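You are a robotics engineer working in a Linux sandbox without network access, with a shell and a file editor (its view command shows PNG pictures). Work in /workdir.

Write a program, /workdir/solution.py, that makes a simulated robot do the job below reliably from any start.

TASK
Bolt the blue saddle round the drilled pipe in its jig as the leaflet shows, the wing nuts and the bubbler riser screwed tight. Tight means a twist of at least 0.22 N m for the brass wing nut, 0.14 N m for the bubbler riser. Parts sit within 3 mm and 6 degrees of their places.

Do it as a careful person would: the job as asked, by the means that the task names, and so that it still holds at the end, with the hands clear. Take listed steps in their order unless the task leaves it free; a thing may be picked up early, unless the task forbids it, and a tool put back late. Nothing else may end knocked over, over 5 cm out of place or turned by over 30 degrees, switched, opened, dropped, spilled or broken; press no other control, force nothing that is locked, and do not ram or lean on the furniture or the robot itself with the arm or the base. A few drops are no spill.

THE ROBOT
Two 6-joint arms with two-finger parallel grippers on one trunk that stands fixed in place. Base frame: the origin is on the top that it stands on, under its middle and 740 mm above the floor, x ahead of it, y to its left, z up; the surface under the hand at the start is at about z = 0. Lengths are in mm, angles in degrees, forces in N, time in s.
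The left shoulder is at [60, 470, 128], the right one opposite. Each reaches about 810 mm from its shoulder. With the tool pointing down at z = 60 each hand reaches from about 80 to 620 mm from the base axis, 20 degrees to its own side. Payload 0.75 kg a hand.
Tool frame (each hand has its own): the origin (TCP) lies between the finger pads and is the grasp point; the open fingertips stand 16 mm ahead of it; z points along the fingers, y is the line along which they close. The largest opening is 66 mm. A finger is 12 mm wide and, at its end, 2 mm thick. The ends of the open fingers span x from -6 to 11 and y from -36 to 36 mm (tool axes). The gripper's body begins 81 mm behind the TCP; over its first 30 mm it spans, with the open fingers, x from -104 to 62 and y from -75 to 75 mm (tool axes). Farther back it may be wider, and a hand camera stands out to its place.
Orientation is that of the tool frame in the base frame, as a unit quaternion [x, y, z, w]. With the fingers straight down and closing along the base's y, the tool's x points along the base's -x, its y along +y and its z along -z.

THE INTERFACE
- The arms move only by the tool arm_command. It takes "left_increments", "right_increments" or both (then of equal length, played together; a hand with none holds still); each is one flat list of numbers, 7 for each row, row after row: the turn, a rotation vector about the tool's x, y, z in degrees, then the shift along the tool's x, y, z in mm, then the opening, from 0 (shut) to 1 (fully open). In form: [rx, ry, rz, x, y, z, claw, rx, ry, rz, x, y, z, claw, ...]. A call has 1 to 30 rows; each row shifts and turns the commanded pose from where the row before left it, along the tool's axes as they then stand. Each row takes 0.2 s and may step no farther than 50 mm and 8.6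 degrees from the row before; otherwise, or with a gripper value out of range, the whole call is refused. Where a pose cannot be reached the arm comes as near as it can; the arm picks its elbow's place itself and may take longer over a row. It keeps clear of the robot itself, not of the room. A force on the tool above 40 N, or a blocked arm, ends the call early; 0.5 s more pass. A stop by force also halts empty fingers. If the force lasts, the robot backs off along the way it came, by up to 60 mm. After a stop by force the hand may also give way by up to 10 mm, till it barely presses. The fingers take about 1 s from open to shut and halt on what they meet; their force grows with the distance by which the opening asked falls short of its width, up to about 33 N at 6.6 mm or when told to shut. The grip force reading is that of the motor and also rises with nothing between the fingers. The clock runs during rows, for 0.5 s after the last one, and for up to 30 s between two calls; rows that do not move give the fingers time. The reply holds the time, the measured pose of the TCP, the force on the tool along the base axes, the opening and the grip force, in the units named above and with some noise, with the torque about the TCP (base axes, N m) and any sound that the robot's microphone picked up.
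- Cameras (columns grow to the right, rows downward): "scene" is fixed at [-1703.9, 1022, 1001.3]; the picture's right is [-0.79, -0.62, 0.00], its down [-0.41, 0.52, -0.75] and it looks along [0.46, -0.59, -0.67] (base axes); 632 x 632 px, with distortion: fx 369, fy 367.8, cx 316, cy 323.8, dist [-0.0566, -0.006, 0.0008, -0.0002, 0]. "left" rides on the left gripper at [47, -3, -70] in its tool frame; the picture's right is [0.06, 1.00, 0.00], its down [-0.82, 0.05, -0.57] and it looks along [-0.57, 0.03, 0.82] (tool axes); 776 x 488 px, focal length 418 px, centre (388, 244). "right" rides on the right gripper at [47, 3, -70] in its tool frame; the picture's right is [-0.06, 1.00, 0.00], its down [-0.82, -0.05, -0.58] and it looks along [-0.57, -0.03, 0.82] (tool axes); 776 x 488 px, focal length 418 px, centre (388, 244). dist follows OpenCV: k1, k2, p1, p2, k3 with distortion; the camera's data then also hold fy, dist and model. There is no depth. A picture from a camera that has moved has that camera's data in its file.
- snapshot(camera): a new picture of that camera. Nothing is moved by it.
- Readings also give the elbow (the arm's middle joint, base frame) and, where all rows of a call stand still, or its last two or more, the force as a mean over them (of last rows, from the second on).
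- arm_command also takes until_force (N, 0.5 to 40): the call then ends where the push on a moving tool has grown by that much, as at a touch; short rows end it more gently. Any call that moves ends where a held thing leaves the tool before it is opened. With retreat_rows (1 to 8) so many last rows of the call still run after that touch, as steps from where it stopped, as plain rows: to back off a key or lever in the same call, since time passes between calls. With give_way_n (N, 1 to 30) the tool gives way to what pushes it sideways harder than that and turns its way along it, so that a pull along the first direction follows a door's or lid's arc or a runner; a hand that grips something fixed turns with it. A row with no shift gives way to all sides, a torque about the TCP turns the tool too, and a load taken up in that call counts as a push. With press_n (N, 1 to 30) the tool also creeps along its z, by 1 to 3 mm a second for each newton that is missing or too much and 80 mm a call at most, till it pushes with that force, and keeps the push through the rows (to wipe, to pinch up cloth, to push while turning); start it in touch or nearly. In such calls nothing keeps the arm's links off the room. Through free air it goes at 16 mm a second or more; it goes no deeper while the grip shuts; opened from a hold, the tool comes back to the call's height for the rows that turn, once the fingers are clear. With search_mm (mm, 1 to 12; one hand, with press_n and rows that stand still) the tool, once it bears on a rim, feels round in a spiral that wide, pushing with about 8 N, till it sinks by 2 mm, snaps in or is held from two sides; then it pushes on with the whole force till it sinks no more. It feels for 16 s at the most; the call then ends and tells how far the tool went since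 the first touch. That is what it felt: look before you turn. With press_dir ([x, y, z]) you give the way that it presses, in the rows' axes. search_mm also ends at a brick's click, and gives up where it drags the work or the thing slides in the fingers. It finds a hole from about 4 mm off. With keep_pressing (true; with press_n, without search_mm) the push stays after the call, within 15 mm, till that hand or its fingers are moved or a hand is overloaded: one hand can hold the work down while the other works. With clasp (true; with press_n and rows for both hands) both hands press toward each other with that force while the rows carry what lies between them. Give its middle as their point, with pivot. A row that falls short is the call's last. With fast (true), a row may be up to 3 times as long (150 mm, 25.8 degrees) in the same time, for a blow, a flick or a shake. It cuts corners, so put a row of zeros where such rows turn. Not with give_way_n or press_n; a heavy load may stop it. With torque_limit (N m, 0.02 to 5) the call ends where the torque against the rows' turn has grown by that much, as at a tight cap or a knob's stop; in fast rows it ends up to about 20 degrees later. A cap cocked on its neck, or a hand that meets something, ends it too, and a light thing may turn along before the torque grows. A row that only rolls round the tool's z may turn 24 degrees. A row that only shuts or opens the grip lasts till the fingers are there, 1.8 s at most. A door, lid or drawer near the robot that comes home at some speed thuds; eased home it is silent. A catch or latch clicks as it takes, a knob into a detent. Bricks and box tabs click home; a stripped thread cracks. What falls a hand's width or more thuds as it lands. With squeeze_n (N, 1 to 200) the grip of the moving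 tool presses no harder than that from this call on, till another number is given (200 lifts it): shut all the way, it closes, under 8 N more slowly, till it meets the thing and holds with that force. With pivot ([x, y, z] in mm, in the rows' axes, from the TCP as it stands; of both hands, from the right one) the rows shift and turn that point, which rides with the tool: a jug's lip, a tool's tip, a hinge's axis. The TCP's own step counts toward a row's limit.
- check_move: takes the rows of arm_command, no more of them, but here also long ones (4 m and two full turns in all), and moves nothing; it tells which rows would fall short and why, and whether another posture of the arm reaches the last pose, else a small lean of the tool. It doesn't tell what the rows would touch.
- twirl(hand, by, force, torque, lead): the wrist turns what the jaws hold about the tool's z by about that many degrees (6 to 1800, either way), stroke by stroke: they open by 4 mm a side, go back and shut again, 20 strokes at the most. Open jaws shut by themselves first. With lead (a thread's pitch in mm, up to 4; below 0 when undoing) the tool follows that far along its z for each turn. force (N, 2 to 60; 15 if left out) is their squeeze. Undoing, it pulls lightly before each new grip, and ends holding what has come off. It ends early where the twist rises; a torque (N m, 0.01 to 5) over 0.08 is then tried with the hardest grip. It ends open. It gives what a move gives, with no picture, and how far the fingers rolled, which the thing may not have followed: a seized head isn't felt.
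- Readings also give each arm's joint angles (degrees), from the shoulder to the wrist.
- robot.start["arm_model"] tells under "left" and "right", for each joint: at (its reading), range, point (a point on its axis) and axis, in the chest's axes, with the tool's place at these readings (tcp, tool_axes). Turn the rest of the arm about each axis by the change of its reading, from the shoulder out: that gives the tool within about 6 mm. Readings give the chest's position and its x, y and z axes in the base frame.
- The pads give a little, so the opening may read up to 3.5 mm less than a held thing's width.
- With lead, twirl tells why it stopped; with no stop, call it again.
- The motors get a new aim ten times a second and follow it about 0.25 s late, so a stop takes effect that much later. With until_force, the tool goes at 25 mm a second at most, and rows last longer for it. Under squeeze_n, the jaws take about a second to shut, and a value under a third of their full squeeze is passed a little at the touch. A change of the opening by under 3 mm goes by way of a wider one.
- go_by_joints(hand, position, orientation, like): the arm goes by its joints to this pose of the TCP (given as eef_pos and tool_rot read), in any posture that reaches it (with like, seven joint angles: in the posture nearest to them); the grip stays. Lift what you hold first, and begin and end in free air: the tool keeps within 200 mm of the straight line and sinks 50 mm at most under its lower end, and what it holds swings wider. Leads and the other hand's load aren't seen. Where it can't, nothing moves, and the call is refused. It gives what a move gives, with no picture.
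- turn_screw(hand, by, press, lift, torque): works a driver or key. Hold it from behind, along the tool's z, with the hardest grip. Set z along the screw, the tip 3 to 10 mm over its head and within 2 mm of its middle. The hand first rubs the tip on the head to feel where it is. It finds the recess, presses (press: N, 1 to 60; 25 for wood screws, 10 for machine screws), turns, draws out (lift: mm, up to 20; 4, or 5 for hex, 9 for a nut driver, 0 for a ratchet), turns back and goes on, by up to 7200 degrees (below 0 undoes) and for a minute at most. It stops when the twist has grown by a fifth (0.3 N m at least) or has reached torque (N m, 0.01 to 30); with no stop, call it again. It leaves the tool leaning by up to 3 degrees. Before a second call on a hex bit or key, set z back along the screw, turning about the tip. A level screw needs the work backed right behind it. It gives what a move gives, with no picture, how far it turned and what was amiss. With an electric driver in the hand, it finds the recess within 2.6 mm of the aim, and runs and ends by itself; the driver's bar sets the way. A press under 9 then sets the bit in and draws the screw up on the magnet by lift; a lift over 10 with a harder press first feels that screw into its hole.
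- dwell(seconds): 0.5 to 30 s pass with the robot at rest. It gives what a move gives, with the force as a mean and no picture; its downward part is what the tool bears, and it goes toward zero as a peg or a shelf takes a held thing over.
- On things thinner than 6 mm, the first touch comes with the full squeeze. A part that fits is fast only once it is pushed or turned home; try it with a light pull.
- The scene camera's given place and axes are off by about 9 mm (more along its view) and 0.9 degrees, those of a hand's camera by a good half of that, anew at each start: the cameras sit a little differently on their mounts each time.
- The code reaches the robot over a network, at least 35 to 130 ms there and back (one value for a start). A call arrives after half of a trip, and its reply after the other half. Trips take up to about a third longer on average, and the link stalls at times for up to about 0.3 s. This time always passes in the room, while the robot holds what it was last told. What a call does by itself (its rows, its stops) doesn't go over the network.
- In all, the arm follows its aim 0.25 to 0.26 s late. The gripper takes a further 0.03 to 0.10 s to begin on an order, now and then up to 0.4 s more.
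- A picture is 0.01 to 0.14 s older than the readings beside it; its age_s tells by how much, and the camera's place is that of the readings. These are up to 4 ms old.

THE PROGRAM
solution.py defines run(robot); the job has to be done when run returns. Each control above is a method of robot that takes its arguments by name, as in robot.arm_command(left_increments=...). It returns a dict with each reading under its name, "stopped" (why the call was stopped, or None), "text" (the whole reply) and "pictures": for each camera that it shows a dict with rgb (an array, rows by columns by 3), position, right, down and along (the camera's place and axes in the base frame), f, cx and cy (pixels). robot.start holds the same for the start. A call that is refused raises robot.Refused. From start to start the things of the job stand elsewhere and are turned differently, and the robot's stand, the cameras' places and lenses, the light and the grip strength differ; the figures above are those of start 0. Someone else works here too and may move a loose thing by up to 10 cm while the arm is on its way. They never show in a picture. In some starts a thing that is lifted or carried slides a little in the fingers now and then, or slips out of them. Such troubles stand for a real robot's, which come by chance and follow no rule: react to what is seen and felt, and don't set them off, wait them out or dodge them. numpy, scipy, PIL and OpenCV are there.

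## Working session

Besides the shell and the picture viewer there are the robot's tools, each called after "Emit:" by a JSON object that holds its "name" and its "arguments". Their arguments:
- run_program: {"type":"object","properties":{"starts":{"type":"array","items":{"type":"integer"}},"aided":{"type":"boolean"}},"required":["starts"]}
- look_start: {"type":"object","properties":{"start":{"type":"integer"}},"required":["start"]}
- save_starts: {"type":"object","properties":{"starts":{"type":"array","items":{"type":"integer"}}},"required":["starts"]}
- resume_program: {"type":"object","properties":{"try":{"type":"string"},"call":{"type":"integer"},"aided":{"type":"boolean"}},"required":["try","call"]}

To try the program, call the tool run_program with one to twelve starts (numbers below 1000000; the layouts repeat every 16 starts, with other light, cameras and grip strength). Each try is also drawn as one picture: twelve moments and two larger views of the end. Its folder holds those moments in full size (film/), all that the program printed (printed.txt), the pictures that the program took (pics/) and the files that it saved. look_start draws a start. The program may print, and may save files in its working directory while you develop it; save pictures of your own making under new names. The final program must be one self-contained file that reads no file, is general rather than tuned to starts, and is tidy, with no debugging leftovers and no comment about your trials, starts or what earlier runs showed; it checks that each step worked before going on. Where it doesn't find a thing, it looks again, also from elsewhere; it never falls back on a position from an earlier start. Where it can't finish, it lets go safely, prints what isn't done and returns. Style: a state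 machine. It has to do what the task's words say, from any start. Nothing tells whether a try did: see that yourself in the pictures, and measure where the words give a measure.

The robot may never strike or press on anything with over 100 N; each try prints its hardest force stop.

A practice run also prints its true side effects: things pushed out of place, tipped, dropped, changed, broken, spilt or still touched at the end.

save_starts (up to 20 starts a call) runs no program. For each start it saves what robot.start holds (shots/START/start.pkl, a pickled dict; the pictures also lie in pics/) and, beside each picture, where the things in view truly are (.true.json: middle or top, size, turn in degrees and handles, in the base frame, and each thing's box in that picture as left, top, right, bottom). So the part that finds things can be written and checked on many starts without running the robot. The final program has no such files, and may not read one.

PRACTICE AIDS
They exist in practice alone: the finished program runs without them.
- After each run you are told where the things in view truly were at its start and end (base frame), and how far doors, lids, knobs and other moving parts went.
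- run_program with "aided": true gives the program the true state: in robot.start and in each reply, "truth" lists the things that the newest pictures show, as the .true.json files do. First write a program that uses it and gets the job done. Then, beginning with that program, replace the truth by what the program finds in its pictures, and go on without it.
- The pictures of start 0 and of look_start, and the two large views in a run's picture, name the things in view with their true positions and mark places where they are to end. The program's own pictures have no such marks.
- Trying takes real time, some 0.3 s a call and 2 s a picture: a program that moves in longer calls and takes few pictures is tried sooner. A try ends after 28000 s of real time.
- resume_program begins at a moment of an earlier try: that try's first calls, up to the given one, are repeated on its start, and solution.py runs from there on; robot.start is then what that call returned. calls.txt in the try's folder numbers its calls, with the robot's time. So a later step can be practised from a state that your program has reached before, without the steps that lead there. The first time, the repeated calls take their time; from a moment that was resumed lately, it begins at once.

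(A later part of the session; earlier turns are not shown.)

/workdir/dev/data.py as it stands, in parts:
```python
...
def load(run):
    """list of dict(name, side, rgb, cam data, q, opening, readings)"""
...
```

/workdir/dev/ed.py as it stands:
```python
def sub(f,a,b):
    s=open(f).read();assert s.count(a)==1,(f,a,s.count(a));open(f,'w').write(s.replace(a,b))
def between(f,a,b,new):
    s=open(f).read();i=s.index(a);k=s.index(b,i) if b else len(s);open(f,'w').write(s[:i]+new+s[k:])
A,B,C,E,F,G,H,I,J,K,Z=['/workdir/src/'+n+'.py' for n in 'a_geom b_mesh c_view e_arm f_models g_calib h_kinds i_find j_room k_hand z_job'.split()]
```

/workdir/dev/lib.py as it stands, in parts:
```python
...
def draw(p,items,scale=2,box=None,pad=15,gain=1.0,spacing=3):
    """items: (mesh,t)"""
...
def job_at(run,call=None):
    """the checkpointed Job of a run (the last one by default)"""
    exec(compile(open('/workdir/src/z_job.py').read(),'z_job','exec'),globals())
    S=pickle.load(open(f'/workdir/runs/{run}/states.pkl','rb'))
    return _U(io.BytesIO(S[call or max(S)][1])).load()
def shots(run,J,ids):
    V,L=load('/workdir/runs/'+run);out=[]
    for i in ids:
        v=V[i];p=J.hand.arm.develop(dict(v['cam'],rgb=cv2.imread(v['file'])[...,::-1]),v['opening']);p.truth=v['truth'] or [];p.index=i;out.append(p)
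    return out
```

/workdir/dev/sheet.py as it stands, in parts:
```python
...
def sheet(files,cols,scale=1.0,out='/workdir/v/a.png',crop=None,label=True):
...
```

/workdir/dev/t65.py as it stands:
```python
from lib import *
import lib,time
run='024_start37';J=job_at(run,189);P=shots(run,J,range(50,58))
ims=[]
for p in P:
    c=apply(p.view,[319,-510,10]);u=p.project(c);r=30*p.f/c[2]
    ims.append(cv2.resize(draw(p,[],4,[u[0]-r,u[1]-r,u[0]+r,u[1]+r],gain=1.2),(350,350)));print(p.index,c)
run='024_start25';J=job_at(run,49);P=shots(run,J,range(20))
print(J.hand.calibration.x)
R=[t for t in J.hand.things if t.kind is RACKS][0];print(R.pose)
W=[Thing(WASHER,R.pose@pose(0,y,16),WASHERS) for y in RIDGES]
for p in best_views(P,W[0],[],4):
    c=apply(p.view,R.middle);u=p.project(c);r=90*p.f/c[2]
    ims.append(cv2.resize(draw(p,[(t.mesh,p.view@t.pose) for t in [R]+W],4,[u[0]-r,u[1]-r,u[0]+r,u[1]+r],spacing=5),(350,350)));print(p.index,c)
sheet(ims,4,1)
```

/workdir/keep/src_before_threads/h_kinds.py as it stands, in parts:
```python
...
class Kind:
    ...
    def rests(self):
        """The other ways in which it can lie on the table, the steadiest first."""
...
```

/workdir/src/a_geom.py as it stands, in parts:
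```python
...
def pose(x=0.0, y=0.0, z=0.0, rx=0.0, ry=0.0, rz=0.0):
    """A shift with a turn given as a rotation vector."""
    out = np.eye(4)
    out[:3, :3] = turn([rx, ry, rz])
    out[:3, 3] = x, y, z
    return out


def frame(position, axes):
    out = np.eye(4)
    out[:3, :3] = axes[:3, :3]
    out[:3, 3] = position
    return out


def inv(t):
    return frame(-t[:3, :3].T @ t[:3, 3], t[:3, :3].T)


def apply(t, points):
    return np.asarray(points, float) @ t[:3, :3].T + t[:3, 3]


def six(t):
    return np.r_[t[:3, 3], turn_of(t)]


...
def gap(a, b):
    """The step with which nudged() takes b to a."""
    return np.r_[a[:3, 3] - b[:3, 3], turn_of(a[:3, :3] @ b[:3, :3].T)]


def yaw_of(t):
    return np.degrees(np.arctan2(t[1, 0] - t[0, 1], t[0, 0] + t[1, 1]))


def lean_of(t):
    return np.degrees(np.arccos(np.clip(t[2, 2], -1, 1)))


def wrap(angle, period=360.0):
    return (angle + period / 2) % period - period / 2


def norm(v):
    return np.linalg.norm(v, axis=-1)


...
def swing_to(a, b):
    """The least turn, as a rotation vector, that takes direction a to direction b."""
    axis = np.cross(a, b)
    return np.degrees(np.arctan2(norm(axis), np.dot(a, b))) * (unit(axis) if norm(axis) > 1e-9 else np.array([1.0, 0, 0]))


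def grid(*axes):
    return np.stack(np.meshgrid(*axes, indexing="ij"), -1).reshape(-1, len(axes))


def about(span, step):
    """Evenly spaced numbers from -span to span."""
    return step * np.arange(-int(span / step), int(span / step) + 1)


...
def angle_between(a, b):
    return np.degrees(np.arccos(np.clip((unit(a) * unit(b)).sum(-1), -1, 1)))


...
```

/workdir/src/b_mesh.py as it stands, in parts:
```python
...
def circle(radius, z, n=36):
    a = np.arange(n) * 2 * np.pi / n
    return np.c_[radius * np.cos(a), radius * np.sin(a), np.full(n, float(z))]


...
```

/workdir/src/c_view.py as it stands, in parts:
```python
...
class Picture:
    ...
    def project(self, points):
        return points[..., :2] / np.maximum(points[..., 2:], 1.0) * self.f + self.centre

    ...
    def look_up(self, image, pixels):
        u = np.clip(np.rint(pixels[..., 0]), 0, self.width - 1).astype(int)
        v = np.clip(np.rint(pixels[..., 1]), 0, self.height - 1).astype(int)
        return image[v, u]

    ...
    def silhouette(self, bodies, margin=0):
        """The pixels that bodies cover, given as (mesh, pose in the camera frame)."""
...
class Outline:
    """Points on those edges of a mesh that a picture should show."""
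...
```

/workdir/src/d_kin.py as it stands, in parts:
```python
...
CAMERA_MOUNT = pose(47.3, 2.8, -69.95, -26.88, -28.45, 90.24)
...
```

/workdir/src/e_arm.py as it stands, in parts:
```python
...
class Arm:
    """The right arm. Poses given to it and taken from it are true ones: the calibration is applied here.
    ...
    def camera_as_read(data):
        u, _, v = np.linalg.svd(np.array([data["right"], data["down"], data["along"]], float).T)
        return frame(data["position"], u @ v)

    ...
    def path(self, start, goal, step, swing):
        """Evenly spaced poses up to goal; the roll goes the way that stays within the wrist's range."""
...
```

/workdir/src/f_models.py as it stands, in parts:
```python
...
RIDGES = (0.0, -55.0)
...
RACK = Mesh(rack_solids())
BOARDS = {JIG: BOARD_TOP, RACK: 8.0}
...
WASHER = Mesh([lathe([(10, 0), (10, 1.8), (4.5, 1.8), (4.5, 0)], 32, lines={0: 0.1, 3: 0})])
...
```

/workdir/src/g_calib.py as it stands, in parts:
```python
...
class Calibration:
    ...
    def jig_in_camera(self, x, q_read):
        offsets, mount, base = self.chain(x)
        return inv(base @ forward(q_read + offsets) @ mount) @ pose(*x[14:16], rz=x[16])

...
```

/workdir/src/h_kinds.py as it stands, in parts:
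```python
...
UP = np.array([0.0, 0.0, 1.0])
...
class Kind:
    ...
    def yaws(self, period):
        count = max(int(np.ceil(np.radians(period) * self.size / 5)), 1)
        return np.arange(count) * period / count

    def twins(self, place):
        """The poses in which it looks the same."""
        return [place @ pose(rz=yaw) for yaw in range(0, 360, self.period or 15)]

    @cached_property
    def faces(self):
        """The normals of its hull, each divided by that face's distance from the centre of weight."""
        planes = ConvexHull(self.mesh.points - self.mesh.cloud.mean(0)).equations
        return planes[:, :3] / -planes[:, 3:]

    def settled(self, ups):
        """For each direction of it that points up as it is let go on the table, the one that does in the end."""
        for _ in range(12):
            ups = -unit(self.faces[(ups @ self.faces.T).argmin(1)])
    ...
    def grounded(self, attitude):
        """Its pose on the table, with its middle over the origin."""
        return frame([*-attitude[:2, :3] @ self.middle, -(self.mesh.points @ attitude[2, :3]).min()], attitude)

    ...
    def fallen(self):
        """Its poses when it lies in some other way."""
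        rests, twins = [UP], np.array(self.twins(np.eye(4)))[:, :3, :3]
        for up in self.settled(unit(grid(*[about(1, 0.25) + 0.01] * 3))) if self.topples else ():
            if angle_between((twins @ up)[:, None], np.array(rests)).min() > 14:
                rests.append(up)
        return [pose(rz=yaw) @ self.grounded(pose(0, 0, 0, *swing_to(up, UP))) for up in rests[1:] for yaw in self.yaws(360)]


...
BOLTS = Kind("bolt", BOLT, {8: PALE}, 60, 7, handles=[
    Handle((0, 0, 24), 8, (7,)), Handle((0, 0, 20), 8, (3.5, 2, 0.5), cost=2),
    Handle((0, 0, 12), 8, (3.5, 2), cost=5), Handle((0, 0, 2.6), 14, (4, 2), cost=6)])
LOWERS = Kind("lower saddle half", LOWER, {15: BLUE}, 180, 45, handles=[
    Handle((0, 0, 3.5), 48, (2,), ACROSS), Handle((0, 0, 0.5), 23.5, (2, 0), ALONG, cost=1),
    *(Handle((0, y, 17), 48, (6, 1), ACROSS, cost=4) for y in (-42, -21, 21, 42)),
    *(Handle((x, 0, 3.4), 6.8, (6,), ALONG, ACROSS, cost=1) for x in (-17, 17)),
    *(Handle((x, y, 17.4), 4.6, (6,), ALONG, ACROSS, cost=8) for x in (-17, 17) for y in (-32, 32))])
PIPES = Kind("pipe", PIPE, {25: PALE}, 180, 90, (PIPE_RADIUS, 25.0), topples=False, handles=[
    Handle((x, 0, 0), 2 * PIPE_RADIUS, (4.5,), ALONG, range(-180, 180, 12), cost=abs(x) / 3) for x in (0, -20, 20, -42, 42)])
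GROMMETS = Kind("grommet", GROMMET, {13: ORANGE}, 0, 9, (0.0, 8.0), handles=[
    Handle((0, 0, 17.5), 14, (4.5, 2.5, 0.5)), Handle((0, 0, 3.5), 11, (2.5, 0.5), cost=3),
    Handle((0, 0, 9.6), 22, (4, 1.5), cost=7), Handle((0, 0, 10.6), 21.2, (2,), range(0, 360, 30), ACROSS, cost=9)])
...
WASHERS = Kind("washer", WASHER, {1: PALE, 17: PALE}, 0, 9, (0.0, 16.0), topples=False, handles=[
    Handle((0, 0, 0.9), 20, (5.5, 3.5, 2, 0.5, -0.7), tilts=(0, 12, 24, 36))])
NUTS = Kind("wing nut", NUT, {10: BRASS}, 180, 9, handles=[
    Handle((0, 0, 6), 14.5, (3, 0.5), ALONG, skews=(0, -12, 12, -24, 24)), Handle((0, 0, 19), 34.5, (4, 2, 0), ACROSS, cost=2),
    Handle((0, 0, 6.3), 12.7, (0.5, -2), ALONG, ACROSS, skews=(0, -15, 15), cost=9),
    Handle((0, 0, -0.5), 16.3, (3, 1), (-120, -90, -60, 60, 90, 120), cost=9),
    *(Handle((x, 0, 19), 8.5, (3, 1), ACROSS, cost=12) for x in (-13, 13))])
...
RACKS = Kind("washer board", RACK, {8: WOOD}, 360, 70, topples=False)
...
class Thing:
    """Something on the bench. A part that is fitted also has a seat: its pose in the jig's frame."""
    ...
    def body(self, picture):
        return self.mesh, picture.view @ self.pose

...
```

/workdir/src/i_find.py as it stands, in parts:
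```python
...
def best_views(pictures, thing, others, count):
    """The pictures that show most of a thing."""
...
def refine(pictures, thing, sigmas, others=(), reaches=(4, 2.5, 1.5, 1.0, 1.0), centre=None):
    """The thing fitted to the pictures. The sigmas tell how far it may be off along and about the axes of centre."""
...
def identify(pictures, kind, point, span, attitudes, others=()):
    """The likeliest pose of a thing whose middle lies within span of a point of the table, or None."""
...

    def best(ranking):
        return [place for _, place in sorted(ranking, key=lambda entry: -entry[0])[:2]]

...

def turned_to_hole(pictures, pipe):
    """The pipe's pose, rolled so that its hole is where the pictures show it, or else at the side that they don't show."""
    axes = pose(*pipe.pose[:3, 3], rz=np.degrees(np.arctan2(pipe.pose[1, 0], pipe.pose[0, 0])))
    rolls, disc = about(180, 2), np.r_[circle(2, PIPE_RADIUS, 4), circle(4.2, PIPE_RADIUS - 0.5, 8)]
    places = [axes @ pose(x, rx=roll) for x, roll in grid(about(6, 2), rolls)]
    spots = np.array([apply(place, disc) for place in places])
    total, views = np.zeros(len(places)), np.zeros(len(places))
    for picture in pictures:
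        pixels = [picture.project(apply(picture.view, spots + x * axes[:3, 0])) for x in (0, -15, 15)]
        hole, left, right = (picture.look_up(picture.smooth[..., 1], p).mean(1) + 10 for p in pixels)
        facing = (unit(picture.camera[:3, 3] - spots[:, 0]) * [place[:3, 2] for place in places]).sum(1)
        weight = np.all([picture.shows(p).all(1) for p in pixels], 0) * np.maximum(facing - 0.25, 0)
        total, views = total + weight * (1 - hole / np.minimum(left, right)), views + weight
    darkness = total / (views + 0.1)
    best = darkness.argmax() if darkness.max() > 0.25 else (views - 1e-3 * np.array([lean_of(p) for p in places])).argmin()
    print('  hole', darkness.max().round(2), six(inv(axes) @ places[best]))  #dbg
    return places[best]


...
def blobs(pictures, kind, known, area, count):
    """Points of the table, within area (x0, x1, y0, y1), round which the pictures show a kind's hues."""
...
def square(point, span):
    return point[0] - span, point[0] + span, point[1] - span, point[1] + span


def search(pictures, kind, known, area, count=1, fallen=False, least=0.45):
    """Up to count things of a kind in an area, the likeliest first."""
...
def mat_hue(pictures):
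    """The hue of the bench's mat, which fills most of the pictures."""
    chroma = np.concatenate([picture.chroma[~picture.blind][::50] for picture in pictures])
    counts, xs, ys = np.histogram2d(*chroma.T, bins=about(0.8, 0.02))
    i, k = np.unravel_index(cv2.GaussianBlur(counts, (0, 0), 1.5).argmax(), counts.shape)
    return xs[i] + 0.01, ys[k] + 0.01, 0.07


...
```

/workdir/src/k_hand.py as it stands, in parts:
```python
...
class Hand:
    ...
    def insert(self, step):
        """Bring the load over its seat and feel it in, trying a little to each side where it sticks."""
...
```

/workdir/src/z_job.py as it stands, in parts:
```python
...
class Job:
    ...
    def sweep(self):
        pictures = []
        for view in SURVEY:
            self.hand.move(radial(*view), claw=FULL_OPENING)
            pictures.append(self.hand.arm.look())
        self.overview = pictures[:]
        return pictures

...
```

```bash
cd /workdir/dev; cat >> lib.py <<'EOF'
def crop(p,point,mm,items=(),size=350,gain=1.0,spacing=4,label=''):
    c=apply(p.view,point);u=p.project(c);r=mm*p.f/max(c[2],10)
    im=draw(p,[(t.mesh,p.view@t.pose) for t in items],4,gain=gain,spacing=spacing)
    M=np.array([[size/8/r,0,-(u[0]-r)*size/2/r],[0,size/8/r,-(u[1]-r)*size/2/r]])
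    im=cv2.warpAffine(im,M,(size,size),flags=cv2.INTER_AREA);cv2.putText(im,f'{getattr(p,"index","")} {label}',(3,14),0,.5,(0,255,255),1);return im
EOF
python3 - <<'EOF'
s=open('t65.py').read()
s=s.replace("""    c=apply(p.view,[319,-510,10]);u=p.project(c);r=30*p.f/c[2]
    ims.append(cv2.resize(draw(p,[],4,[u[0]-r,u[1]-r,u[0]+r,u[1]+r],gain=1.2),(350,350)));print(p.index,c)""","    ims.append(crop(p,[319,-510,10],30))")
s=s.replace("""    c=apply(p.view,R.middle);u=p.project(c);r=90*p.f/c[2]
    ims.append(cv2.resize(draw(p,[(t.mesh,p.view@t.pose) for t in [R]+W],4,[u[0]-r,u[1]-r,u[0]+r,u[1]+r],spacing=5),(350,350)));print(p.index,c)""","    ims.append(crop(p,R.middle,100,[R]+W))")
open('t65.py','w').write(s)
EOF
python3 t65.py
```

```text
[  -0.68    0.64   -0.68    0.9     1.15    0.8     1.7    -0.56    0.05    0.02    0.08    0.22   -0.01    0.39  295.29 -193.17   -0.63]
[[  0.23   0.97  -0.01 357.21]
 [ -0.97   0.23  -0.02  75.16]
 [ -0.02   0.01   1.    -4.58]
 [  0.     0.     0.     1.  ]]
```

View /workdir/v/a.png

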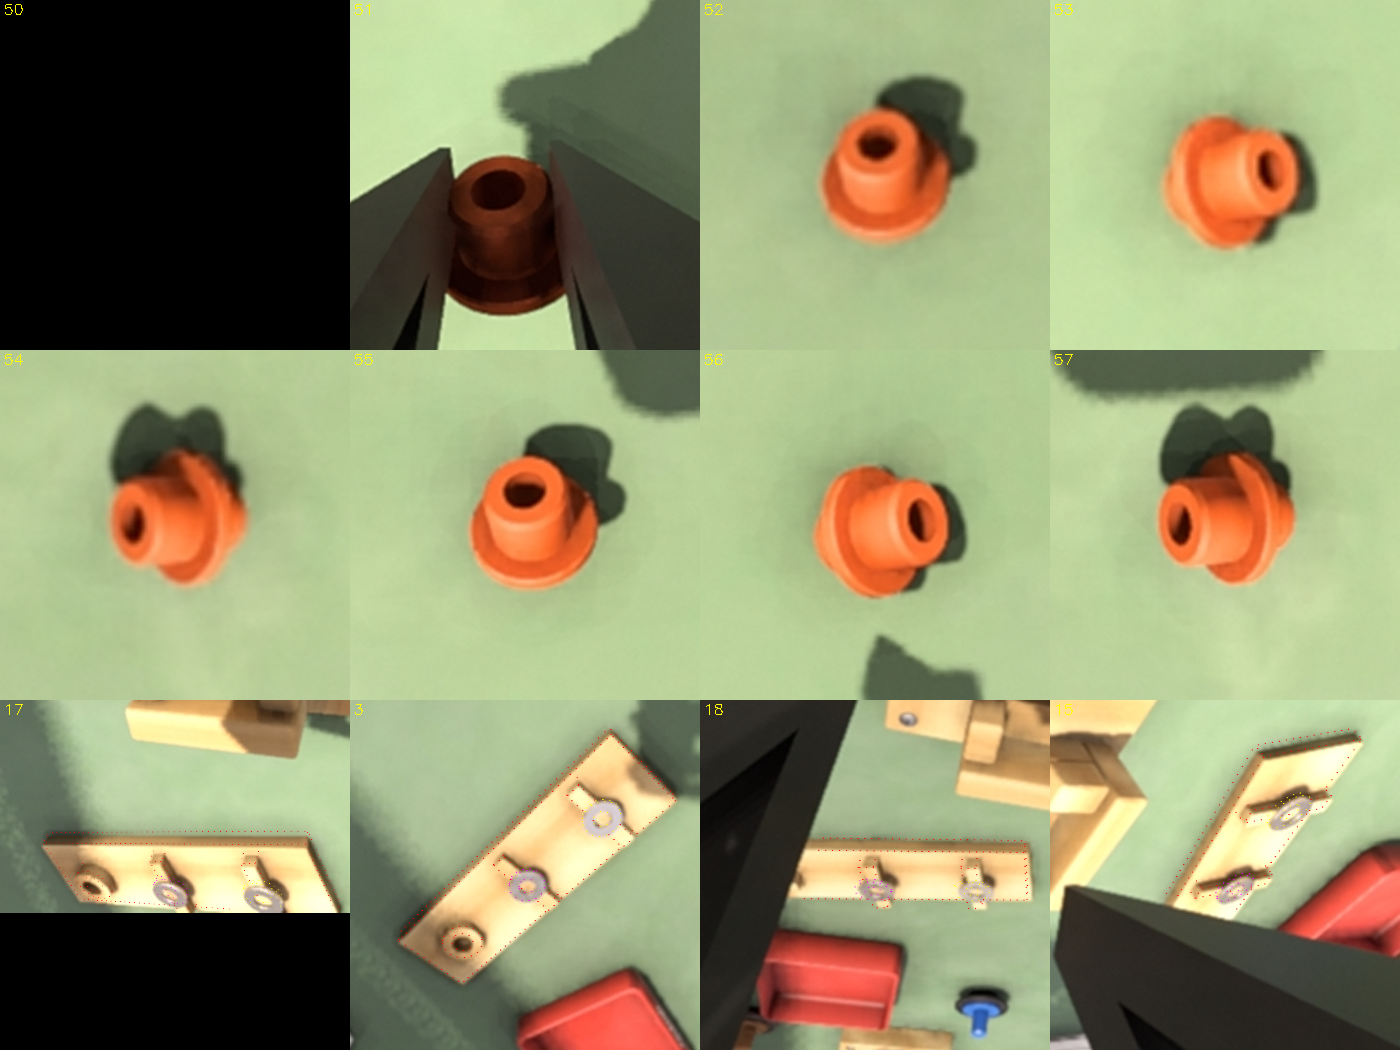

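```bash
cd /workdir/dev; cat > t66.py <<'EOF'
from lib import *
import lib,time
run='024_start37';J=job_at(run,189);
for ids in (range(52,55),range(55,58)):
    P=shots(run,J,ids);k=GROMMETS
    pt=blobs(P,k,[],square((319,-510),25),1)[0];print(pt)
    out=[]
    for a in k.upright+k.fallen:
        start=pose(*pt)@a
        scale=min(norm(apply(p.view,[*pt,10])) for p in P)/418;span=9
        spread=4 if max(k.size/12,span/8)>2*scale else 2
        shifts=grid(*[about(span,0.8*spread*scale)]*2,[0])
        O=[Outline(p,k.mesh,p.view@start,spacing=max(3,k.size/scale/9)) for p in P]
        m=sum(o.weights.sum()*o.sweep(o.picture.view@start,shifts@o.picture.camera[:3,:3],spread) for o in O)/(sum(o.weights.sum() for o in O)+5)
        pl=pose(*shifts[m.argmax()])@start
        f=refine(P,Thing(k.mesh,pl,k),(5,5,1.5,5,5,10))
        out.append((round(float(m.max()),2),round(lean_of(a)),round(np.degrees(np.arctan2(a[1,2],a[0,2]))),round(float(f.merit),2),f))
    out.sort(key=lambda e:-e[0]);print(spread,[o[:4] for o in out[:8]]);out.sort(key=lambda e:-e[3]);print([o[:4] for o in out[:8]])
    f=out[0][4];print(f.middle,lean_of(f.pose))
sheet([crop(p,f.middle,25,[f],450) for p in P],3,1)
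EOF
python3 t66.py
```

```text
[ 318. -509.]
2 [(0.69, 180, 158, 0.54), (0.68, 180, -90, 0.56), (0.68, 180, -68, 0.6), (0.68, 180, 22, 0.6), (0.68, 180, 67, 0.56), (0.68, 180, 180, 0.55), (0.68, 180, -135, 0.56), (0.68, 180, -112, 0.57)]
[(0.46, 57, -150, 0.76), (0.65, 57, -173, 0.75), (0.6, 57, 165, 0.75), (0.45, 57, 142, 0.72), (0.68, 180, -68, 0.6), (0.68, 180, 22, 0.6), (0.67, 180, -45, 0.59), (0.67, 180, -23, 0.58)]
[ 319.85 -508.81    9.27] 53.60641699469196
[ 318. -509.]
4 [(0.69, 180, -68, 0.43), (0.69, 180, -23, 0.43), (0.69, 180, 22, 0.44), (0.69, 180, 67, 0.44), (0.69, 180, 158, 0.43), (0.69, 180, -158, 0.41), (0.68, 180, -90, 0.44), (0.68, 180, -45, 0.43)]
[(0.62, 57, 165, 0.8), (0.64, 57, -173, 0.79), (0.45, 57, -150, 0.56), (0.42, 57, 142, 0.53), (0.68, 180, 90, 0.45), (0.68, 180, 135, 0.45), (0.68, 180, -135, 0.45), (0.69, 180, 22, 0.44)]
[ 319.48 -508.96    9.45] 53.33685514403344
```

View /workdir/v/a.png

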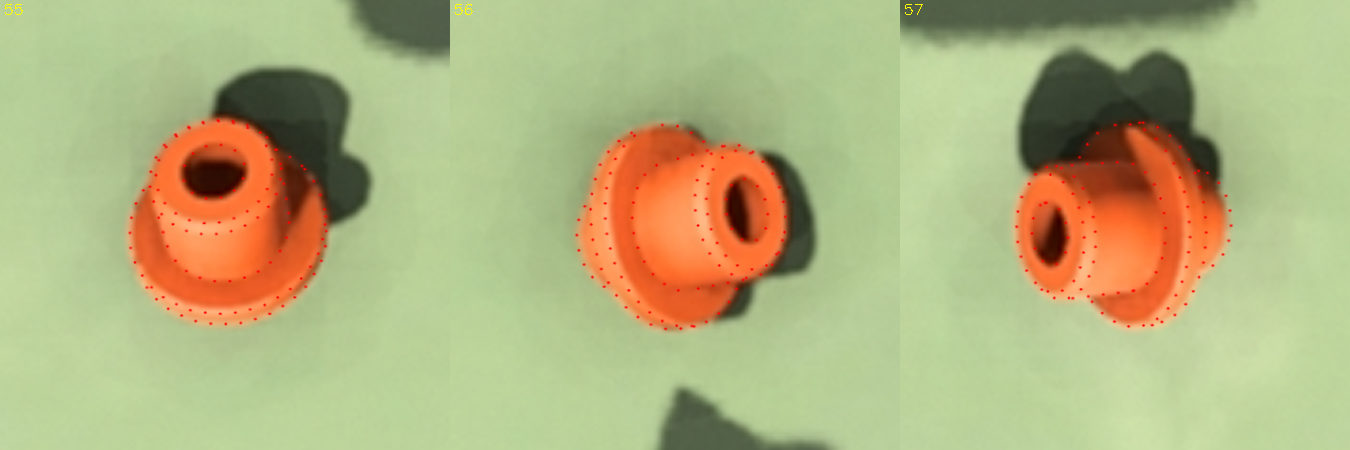

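```bash
cd /workdir && python3 - <<'EOF'
import sys;sys.path.insert(0,'dev')
from ed import *
between(I,'    def best(ranking):','def turned_to_hole','''    def best(starts, count):
        """Fit from the likeliest few that differ."""
        places = []
        for _, place in sorted(map(slid, starts), key=lambda entry: -entry[0]):
            if len(places) < count and not any(kind.alike(place, other) for other in places):
                places.append(place)
        leans = [0.5 if lean_of(place) < 1 else 5 for place in places]
        return [refine(views, Thing(kind.mesh, place, kind), (5, 5, 1.5, lean, lean, 10), others)
                for place, lean in zip(places, leans)]

    def merit(thing):
        return thing.merit * (1.05 if lean_of(thing.pose) < 3 else 1)

    fallen = kind.topples and len(attitudes) > len(kind.upright)
    thing = max(best([pose(*point) @ attitude for attitude in attitudes], 5 if fallen else 2), key=merit)
    if fallen and 0.35 < thing.merit < 0.75:
        spot = pose(*point, apply(thing.pose, kind.mesh.points)[:, 2].min())
        tips = [pose(rx=rx, ry=ry) for angle in (12, 26) for rx, ry, _ in circle(angle, 0, 8)]
        thing = max(thing, *best([spot @ kind.grounded(tip @ thing.pose) for tip in tips], 2), key=merit)
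    return thing


''')
sub(H,'''    @cached_property
    def faces(self):''','''    def alike(self, a, b):
        """Whether it looks much the same in two poses, apart from their x and y."""
        spin = wrap(yaw_of(inv(a) @ b), self.period or 1)
        return angle_between(a[:3, 2], b[:3, 2]) < 15 and abs(spin) < 15 and abs(a[2, 3] - b[2, 3]) < 6

    @cached_property
    def faces(self):''')
sub(H,'''        return [pose(rz=yaw) @ self.grounded(pose(0, 0, 0, *swing_to(up, UP))) for up in rests[1:] for yaw in self.yaws(360)]''',
'''        return [pose(rz=yaw) @ self.grounded(pose(0, 0, 0, *swing_to(up, UP)))
                for up in rests[1:] for yaw in self.yaws(360 if up[2] > -0.999 else self.period)]''')
EOF
cd dev; cat > t67.py <<'EOF'
from lib import *
import lib,time
for run,call,sets,k,xy in (('024_start37',189,(range(52,55),range(55,58),range(199,202)),GROMMETS,(319,-510)),('020_start1',1136,([171,172,173],),NUTS,(345,-228)),('023_start21',50,(range(13),range(20)),GROMMETS,(440,105))):
    J=job_at(run,call)
    for ids in sets:
        P=shots(run,J,ids);t0=time.time()
        print(run,[(t.middle,round(lean_of(t.pose)),round(t.merit,2)) for t in search(P,k,[t for t in J.hand.things if t.kind is not k],square(xy,30),1,True,.1)],round(time.time()-t0,1))
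run='024_start25'
for call in (49,130,313): print(job_at(run,call).hand.calibration.x, len(job_at(run,call).hand.calibration.sightings))
J=job_at(run,49);C=J.hand.calibration
for q,seen,known in C.sightings:
    m=gap(C.jig_in_camera(C.x,q),seen);print(q.round(),m,round(m@known@m,1))
EOF
python3 t67.py
```

```text
024_start37 [(array([ 319.84, -508.85,    9.23]), 54, np.float64(0.76))] 1.5
024_start37 [(array([ 319.48, -508.97,    9.47]), 53, np.float64(0.8))] 0.7
024_start37 [(array([ 327.55, -512.06,    9.67]), 115, np.float64(0.72))] 0.7
020_start1 [(array([ 347.21, -225.42,   23.65]), 115, np.float64(0.67))] 2.8
023_start21 [(array([442.65, 105.77,   9.74]), 56, np.float64(0.74))] 2.2
023_start21 [(array([442.65, 105.77,   9.74]), 56, np.float64(0.74))] 1.2
[  -0.68    0.64   -0.68    0.9     1.15    0.8     1.7    -0.56    0.05    0.02    0.08    0.22   -0.01    0.39  295.29 -193.17   -0.63] 17
[  -0.47    0.45   -0.66    0.96    0.96    0.73    1.98   -0.52    0.09    0.      0.09    0.87   -0.08    0.39  295.5  -192.69   -0.48] 30
[  -0.45    0.47   -0.62    0.94    0.91    0.96    2.09   -0.55    0.13   -0.03    0.02    0.76   -0.02    0.37  295.33 -192.43   -0.42] 58
[ 50. -23.  94.  -0. 118.   0.] [-0.78  1.49  0.07  0.14 -0.26  0.31] 41.1
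[ 50. -23.  94.  -0. 118.   0.] [-0.76  1.51  0.14  0.12 -0.28  0.3 ] 40.1
[ 80. -26.  99.   0. 107.  -0.] [ 0.61 -0.19 -1.6   0.38 -0.23  0.05] 7.6
[ 78.  -1.  76.  -0. 106.  -0.] [ 0.76  0.03 -2.15  0.58 -0.   -0.05] 6.7
[ 38.   6.  66.  -0. 107.  -0.] [ 0.33  0.78  0.    0.04 -0.11 -0.15] 9.8
[ 40.   7.  65.  -0. 108. -90.] [-1.   -0.01 -0.58  0.22 -0.37  0.04] 18.2
[ 10.   7.  65.  -0. 108. -91.] [ 1.1   0.05 -1.4   0.29 -0.14 -0.2 ] 15.7
[-20.  -6.  81.  -0. 104. -90.] [ 0.55 -1.35 -3.24  0.48 -0.16 -0.17] 9.8
[-30. -27. 100.   0. 107. -90.] [-0.53 -0.67 -0.96  0.25 -0.13 -0.14] 1.6
[ 25. -28. 101.  -0. 107. -41.] [ 0.75 -0.86 -1.27  0.12 -0.11 -0.01] 14.7
[ 51.   6.  66.   0. 108. 160.] [ 0.22  0.51  0.3   0.1  -0.07 -0.04] 5.2
[ 50.   5.  98.   1.  75. 159.] [ 0.03 -0.02  0.08  0.2  -0.09 -0.06] 1.8
[ 60.  22.  76.  -7.  98. 120.] [-0.22 -0.39 -0.1   0.28 -0.09 -0.12] 7.4
[48. 15. 81.  1. 98.  2.] [ 0.05 -0.24 -0.02 -0.08  0.08 -0.09] 3.6
[ 66.   2. 111. -22.  67.  -7.] [ 0.01 -0.13 -0.19  0.39  0.32 -0.02] 9.7
[ 33.  -4. 109.  15.  71. -83.] [-0.32  0.46 -0.49  0.19 -0.17 -0.2 ] 8.4
[  52.   14.   88.   -4.   86. -119.] [ 0.   -0.14  0.21  0.   -0.15 -0.03] 2.0
```

```bash
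cd /workdir/dev; cat > t68.py <<'EOF'
from lib import *
import lib,time
run='024_start25'
for call,ids in ((49,range(20)),(347,range(85,98))):
    J=job_at(run,call);P=shots(run,J,ids)
    R=[t for t in J.hand.things if t.kind is RACKS][0]
    R=Thing(RACK,pose(*R.pose[:2,3],rz=yaw_of(R.pose)),RACKS)
    for p in P:
        if not best_views([p],R,[],1): continue
        f=refine([p],R,(8,8,0.01,0.01,0.01,3),(),(8,6,4,2.5,1.5,1,1))
        w=[refine([p],Thing(WASHER,f.pose@pose(0,y,16),WASHERS),(2,2,0.01,0.01,0.01,0.01)) for y in RIDGES]
        print(p.index,p.q_read.round(),round(norm(p.camera[:3,3]-R.middle)),six(f.pose)[[0,1,5]],round(f.merit,2),[(round(float(t.support),2),round(t.share,2)) for t in w])
    known=[t for t in J.hand.things if t.kind is not WASHERS or t.seat is not None]
    kn=[t for t in known if t.mesh not in BOARDS]
    B=blobs(P,WASHERS,kn,lib.BENCH,14);print(np.array(B).tolist())
    for b in B:
        if norm(b-[330,70])<60:
            t=identify(P,WASHERS,b,9,WASHERS.upright,kn);print(b,t.middle,t.support,t.share,[p.index for p in best_views(P,t,kn,3)])
V,L=load('/workdir/runs/'+run)
print([v['cam'].get('age_s') for v in V[:22]])
EOF
python3 t68.py
```

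```text
0 [ 50. -23.  94.  -0. 118.   0.] 618 [350.77  68.89 -75.69] 0.82 [(0.74, 0.17), (0.69, 0.24)]
1 [ 80. -26.  99.   0. 107.  -0.] 602 [354.03  69.94 -75.86] 0.84 [(0.74, 0.16), (0.72, 0.2)]
2 [ 78.  -1.  76.  -0. 106.  -0.] 514 [355.28  70.26 -76.06] 0.82 [(0.75, 0.23), (0.73, 0.32)]
3 [60.  8. 66. -0. 92. -0.] 436 [355.93  72.96 -76.04] 0.83 [(0.75, 0.41), (0.76, 0.55)]
5 [ 40.   7.  65.  -0. 108. -90.] 507 [353.55  68.47 -75.9 ] 0.83 [(0.45, 0.45), (0.72, 0.4)]
6 [ 10.   7.  65.  -0. 108. -91.] 651 [358.14  67.39 -76.43] 0.82 [(0.63, 0.12), (0.68, 0.11)]
7 [-20.  -6.  81.  -0. 104. -90.] 789 [356.83  68.37 -76.65] 0.85 [(0.54, 0.1), (0.46, 0.16)]
8 [-30. -27. 100.   0. 107. -90.] 791 [354.54  68.72 -76.56] 0.8 [(0.61, 0.09), (0.62, 0.11)]
9 [ 25. -28. 101.  -0. 107. -41.] 645 [355.61  68.31 -76.1 ] 0.84 [(0.7, 0.15), (0.69, 0.18)]
15 [ 67. -40. 136. -14.  57.  57.] 490 [354.58  71.03 -75.7 ] 0.6 [(0.62, 0.2), (0.68, 0.27)]
16 [48. 15. 81.  1. 98.  2.] 380 [355.1   69.68 -76.02] 0.79 [(0.67, 0.42), (0.0, 0.0)]
17 [ 66.   2. 111. -22.  67.  -7.] 367 [354.91  70.38 -75.79] 0.76 [(0.7, 0.29), (0.65, 0.35)]
18 [ 33.  -4. 109.  15.  71. -83.] 436 [355.63  66.14 -76.55] 0.82 [(0.57, 0.17), (0.55, 0.24)]
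[[340.0, -192.0], [252.0, -194.0], [544.0, 128.0], [558.0, 138.0], [174.0, -626.0], [220.0, -638.0], [118.0, -574.0], [118.0, -630.0], [172.0, -602.0], [298.0, 58.0], [220.0, -618.0], [178.0, -572.0], [190.0, -600.0], [158.0, -632.0]]
[298.  58.] [302.58  60.56  15.31] 0.63965051745375 0.38430261985512937 [3, 18, 17]
85 [ 51. -24.  94.   0. 116.  -0.] 616 [353.62  69.16 -75.9 ] 0.83 [(0.69, 0.16), (0.25, 0.05)]
86 [ 81. -26.  99.   0. 106.   0.] 601 [351.33  69.99 -75.67] 0.81 [(0.71, 0.14), (0.2, 0.01)]
87 [ 78.  -1.  76.   0. 104.  -1.] 511 [354.04  72.24 -75.76] 0.82 [(0.75, 0.25), (0.28, 0.01)]
88 [61.  8. 65. -0. 91. -0.] 434 [354.69  73.44 -75.85] 0.81 [(0.75, 0.39), (0.23, 0.01)]
90 [ 40.   7.  65.   0. 107. -90.] 505 [353.07  69.57 -75.77] 0.83 [(0.64, 0.49), (0.23, 0.01)]
91 [ 10.   6.  66.   0. 106. -91.] 648 [355.53  68.55 -76.21] 0.85 [(0.63, 0.15), (0.1, 0.01)]
92 [-20.  -6.  81.   1. 104. -91.] 790 [355.12  68.9  -76.44] 0.85 [(0.58, 0.08), (0.23, 0.05)]
93 [-30. -28. 100.   1. 106. -91.] 793 [353.2   69.18 -76.17] 0.81 [(0.66, 0.05), (0.27, 0.03)]
94 [ 25. -28. 101.   0. 105. -41.] 638 [354.28  70.01 -76.07] 0.83 [(0.61, 0.13), (0.26, 0.04)]
[[542.0, 128.0], [178.0, -628.0], [560.0, 132.0], [244.0, -584.0], [222.0, -638.0], [162.0, -632.0], [178.0, -606.0], [120.0, -630.0], [222.0, -618.0], [208.0, -648.0], [104.0, -576.0], [194.0, -602.0], [122.0, -574.0], [242.0, -308.0]]
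[0.128, 0.125, 0.124, 0.123, 0.133, 0.136, 0.113, 0.116, 0.135, 0.136, 0.13, 0.127, 0.107, 0.126, 0.129, 0.116, 0.127, 0.126, 0.138, 0.112, 0.124, 0.136]
```

```bash
cd /workdir/dev; cat > t69.py <<'EOF'
from lib import *
for run in ('024_start25','024_start37','022_start8'):
    L=pickle.load(open(f'/workdir/runs/{run}/log.pkl','rb'));out=[]
    for (n0,k0,r0),(n1,k1,r1) in zip(L,L[1:]):
        if n1=='snapshot' and 'right_eef_pos' in r0:
            c=Arm.camera_as_read(r1['pictures']['right'])@inv(CAMERA_MOUNT)
            a=frame(r0['right_eef_pos'],Rotation.from_quat(r0['right_tool_rot']).as_matrix())
            out.append((n0,gap(c,a),r1['pictures']['right'].get('age_s'),r1.get('time_s',0)-r0['time_s']))
    G=np.array([o[1] for o in out]);G[:,:3]-=np.median(G[:,:3],0)
    print(run,'age',np.mean([o[2] for o in out]),'dt',np.median([o[3] for o in out]))
    for n in ('arm_command','go_by_joints'):
        g=G[[o[0]==n for o in out]];print(n,len(g),np.sqrt((g**2).mean(0)),abs(g).max(0))
    print(G[:13])
print(L[5][2].keys(),L[6][2]['pictures']['right'].keys() if 'pictures' in L[6][2] else '')
EOF
python3 t69.py
```

```text
024_start25 age 0.12279393939393941 dt -420.6
arm_command 121 [0.22 0.28 0.21 0.11 0.07 0.06] [0.77 0.97 0.63 0.25 0.18 0.2 ]
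go_by_joints 44 [0.16 0.19 0.15 0.12 0.06 0.05] [0.37 0.39 0.33 0.25 0.18 0.1 ]
[[-0.63 -0.23 -0.16 -0.09 -0.02  0.2 ]
 [-0.21  0.45 -0.48 -0.05 -0.08  0.04]
 [ 0.11  0.46  0.   -0.02 -0.04 -0.02]
 [ 0.38  0.41  0.09 -0.04  0.01 -0.  ]
 [-0.19 -0.25 -0.13 -0.17  0.07 -0.05]
 [-0.02  0.28  0.09 -0.01  0.01  0.15]
 [-0.3   0.02 -0.26 -0.13  0.   -0.04]
 [-0.2  -0.09 -0.26 -0.03 -0.12  0.03]
 [-0.38  0.21 -0.09 -0.07 -0.02  0.  ]
 [ 0.46  0.39 -0.05 -0.16 -0.1  -0.04]
 [-0.01 -0.07 -0.11 -0.12 -0.04 -0.17]
 [ 0.    0.02  0.31 -0.04 -0.04 -0.05]
 [-0.19  0.34  0.08 -0.02  0.18  0.02]]
024_start37 age 0.031149038461538468 dt -474.79999999999995
arm_command 103 [0.31 0.36 0.28 0.09 0.11 0.14] [1.15 1.01 0.91 0.29 0.27 0.37]
go_by_joints 105 [0.18 0.19 0.24 0.08 0.09 0.13] [0.57 0.56 1.58 0.2  0.21 0.22]
[[-0.05  0.25 -0.32 -0.1  -0.09 -0.05]
 [-0.09  0.53 -0.51  0.13 -0.12 -0.06]
 [ 0.37  1.01  0.47  0.01 -0.11 -0.12]
 [-0.02  0.31 -0.    0.   -0.1  -0.06]
 [-0.03 -0.16  0.   -0.05 -0.12 -0.  ]
 [ 0.15  0.45 -0.13  0.11 -0.11  0.  ]
 [ 0.21  0.21  0.07  0.07 -0.06 -0.14]
 [-0.01  0.02 -0.38 -0.05 -0.21 -0.09]
 [-0.34  0.28 -0.36 -0.01 -0.08 -0.13]
 [ 0.19  0.56 -0.    0.01 -0.27 -0.16]
 [ 0.4  -0.14  0.09 -0.12 -0.03 -0.12]
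 [ 0.14 -0.04  0.14 -0.01  0.08 -0.18]
 [-0.42 -0.23  0.08 -0.04  0.01 -0.02]]
022_start8 age 0.08822522522522522 dt -257.2
arm_command 111 [0.2  0.19 0.26 0.07 0.1  0.07] [0.59 0.79 0.78 0.17 0.22 0.25]/workdir/dev/t69.py:12: RuntimeWarning: Mean of empty slice.
  g=G[[o[0]==n for o in out]];print(n,len(g),np.sqrt((g**2).mean(0)),abs(g).max(0))
numpy/_core/_methods.py:136: RuntimeWarning: invalid value encountered in divide
  ret = um.true_divide(
Traceback (most recent call last):
  File "/workdir/dev/t69.py", line 12, in <module>
    g=G[[o[0]==n for o in out]];print(n,len(g),np.sqrt((g**2).mean(0)),abs(g).max(0))
                                                                       ~~~~~~~~~~^^^
ValueError: zero-size array to reduction operation maximum which has no identity
```

```bash
cd /workdir/dev; cat > t70.py <<'EOF'
from lib import *
import lib
for run in ('016_start3','016_start4','016_start6','016_start7','020_start1','022_start8','023_start21','024_start37','024_start25'):
    S=pickle.load(open(f'/workdir/runs/{run}/states.pkl','rb'));J=job_at(run,min(S));P=shots(run,J,range(20))
    mh=mat_hue(P[:13]);print(run,'mat',np.round(mh[:2],2),end=' ')
    T=[t for t in J.hand.things if t.kind in (BOLTS,PIPES,NUTS,GROMMETS,LOWERS,RACKS)]
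    R=[t for t in T if t.kind is RACKS][0]
    T+=[Thing(WASHER,pose(*R.pose[:2,3],rz=yaw_of(R.pose))@pose(0,y,16),WASHERS) for y in RIDGES]
    for k in (WASHERS,BOLTS,PIPES,NUTS,GROMMETS,LOWERS,RACKS):
        cs=[]
        for t in T:
            if t.kind is k:
                for p in best_views(P,t,[],3):
                    f=refine([p],t,(4,4,.01,.01,.01,.01))
                    mask=p.silhouette([f.body(p)])&~p.blind
                    px=np.argwhere(cv2.erode(mask.astype(np.uint8),np.ones((3,3))))[:,::-1]
                    if len(px): cs.append(p.look_up(p.chroma,px))
        c=np.concatenate(cs);print(k.name[:4],np.median(c,0).round(2),end=' ')
    print()
EOF
python3 t70.py
```

```text
016_start3 mat [-0.13 -0.27] wash [ 0.06 -0.11] bolt [ 0.   -0.07] pipe [ 0.03 -0.04] wing [ 0.07 -0.61] grom [ 0.69 -0.45] lowe [-0.38  0.45] wash [ 0.17 -0.36] 
016_start4 mat [-0.17 -0.17] wash [ 0.03 -0.07] bolt [-0.05  0.  ] pipe [-0.    0.01] wing [ 0.04 -0.55] grom [ 0.66 -0.4 ] lowe [-0.34  0.53] wash [ 0.08 -0.26] 
016_start6 mat [-0.17 -0.17] wash [ 0.02 -0.02] bolt [-0.03  0.02] pipe [0.01 0.01] wing [ 0.03 -0.54] grom [ 0.69 -0.42] lowe [-0.43  0.47] wash [ 0.13 -0.28] 
016_start7 mat [-0.11 -0.21] wash [ 0.07 -0.05] bolt [ 0.03 -0.01] pipe [ 0.07 -0.  ] wing [ 0.19 -0.53] grom [ 0.77 -0.49] lowe [-0.33  0.42] wash [ 0.19 -0.3 ] 
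020_start1 mat [-0.15 -0.15] wash [0.03 0.01] bolt [-0.01  0.02] pipe [0.02 0.04] wing [ 0.14 -0.57] grom [ 0.7  -0.38] lowe [-0.29  0.52] wash [ 0.15 -0.27] 
022_start8 mat [-0.11 -0.21] wash [ 0.08 -0.07] bolt [ 0.04 -0.03] pipe [ 0.07 -0.01] wing [ 0.19 -0.54] grom [ 0.72 -0.41] lowe [-0.28  0.48] wash [ 0.2  -0.31] 
023_start21 mat [-0.13 -0.19] wash [ 0.05 -0.07] bolt [-0.01 -0.02] pipe [0.03 0.  ] wing [ 0.15 -0.55] grom [ 0.38 -0.34] lowe [-0.41  0.44] wash [ 0.08 -0.3 ] 
024_start37 mat [-0.11 -0.27] wash [ 0.09 -0.15] bolt [ 0.02 -0.07] pipe [ 0. -0.] wing [ 0.14 -0.67] grom [ 0.55 -0.47] lowe [-0.4  0.4] wash [ 0.09 -0.34] 
024_start25 mat [-0.11 -0.21] wash [ 0.08 -0.11] bolt [ 0.03 -0.01] pipe [0.05 0.03] wing [ 0.11 -0.52] grom [ 0.68 -0.43] lowe [-0.34  0.45] wash [ 0.11 -0.3 ] 
```

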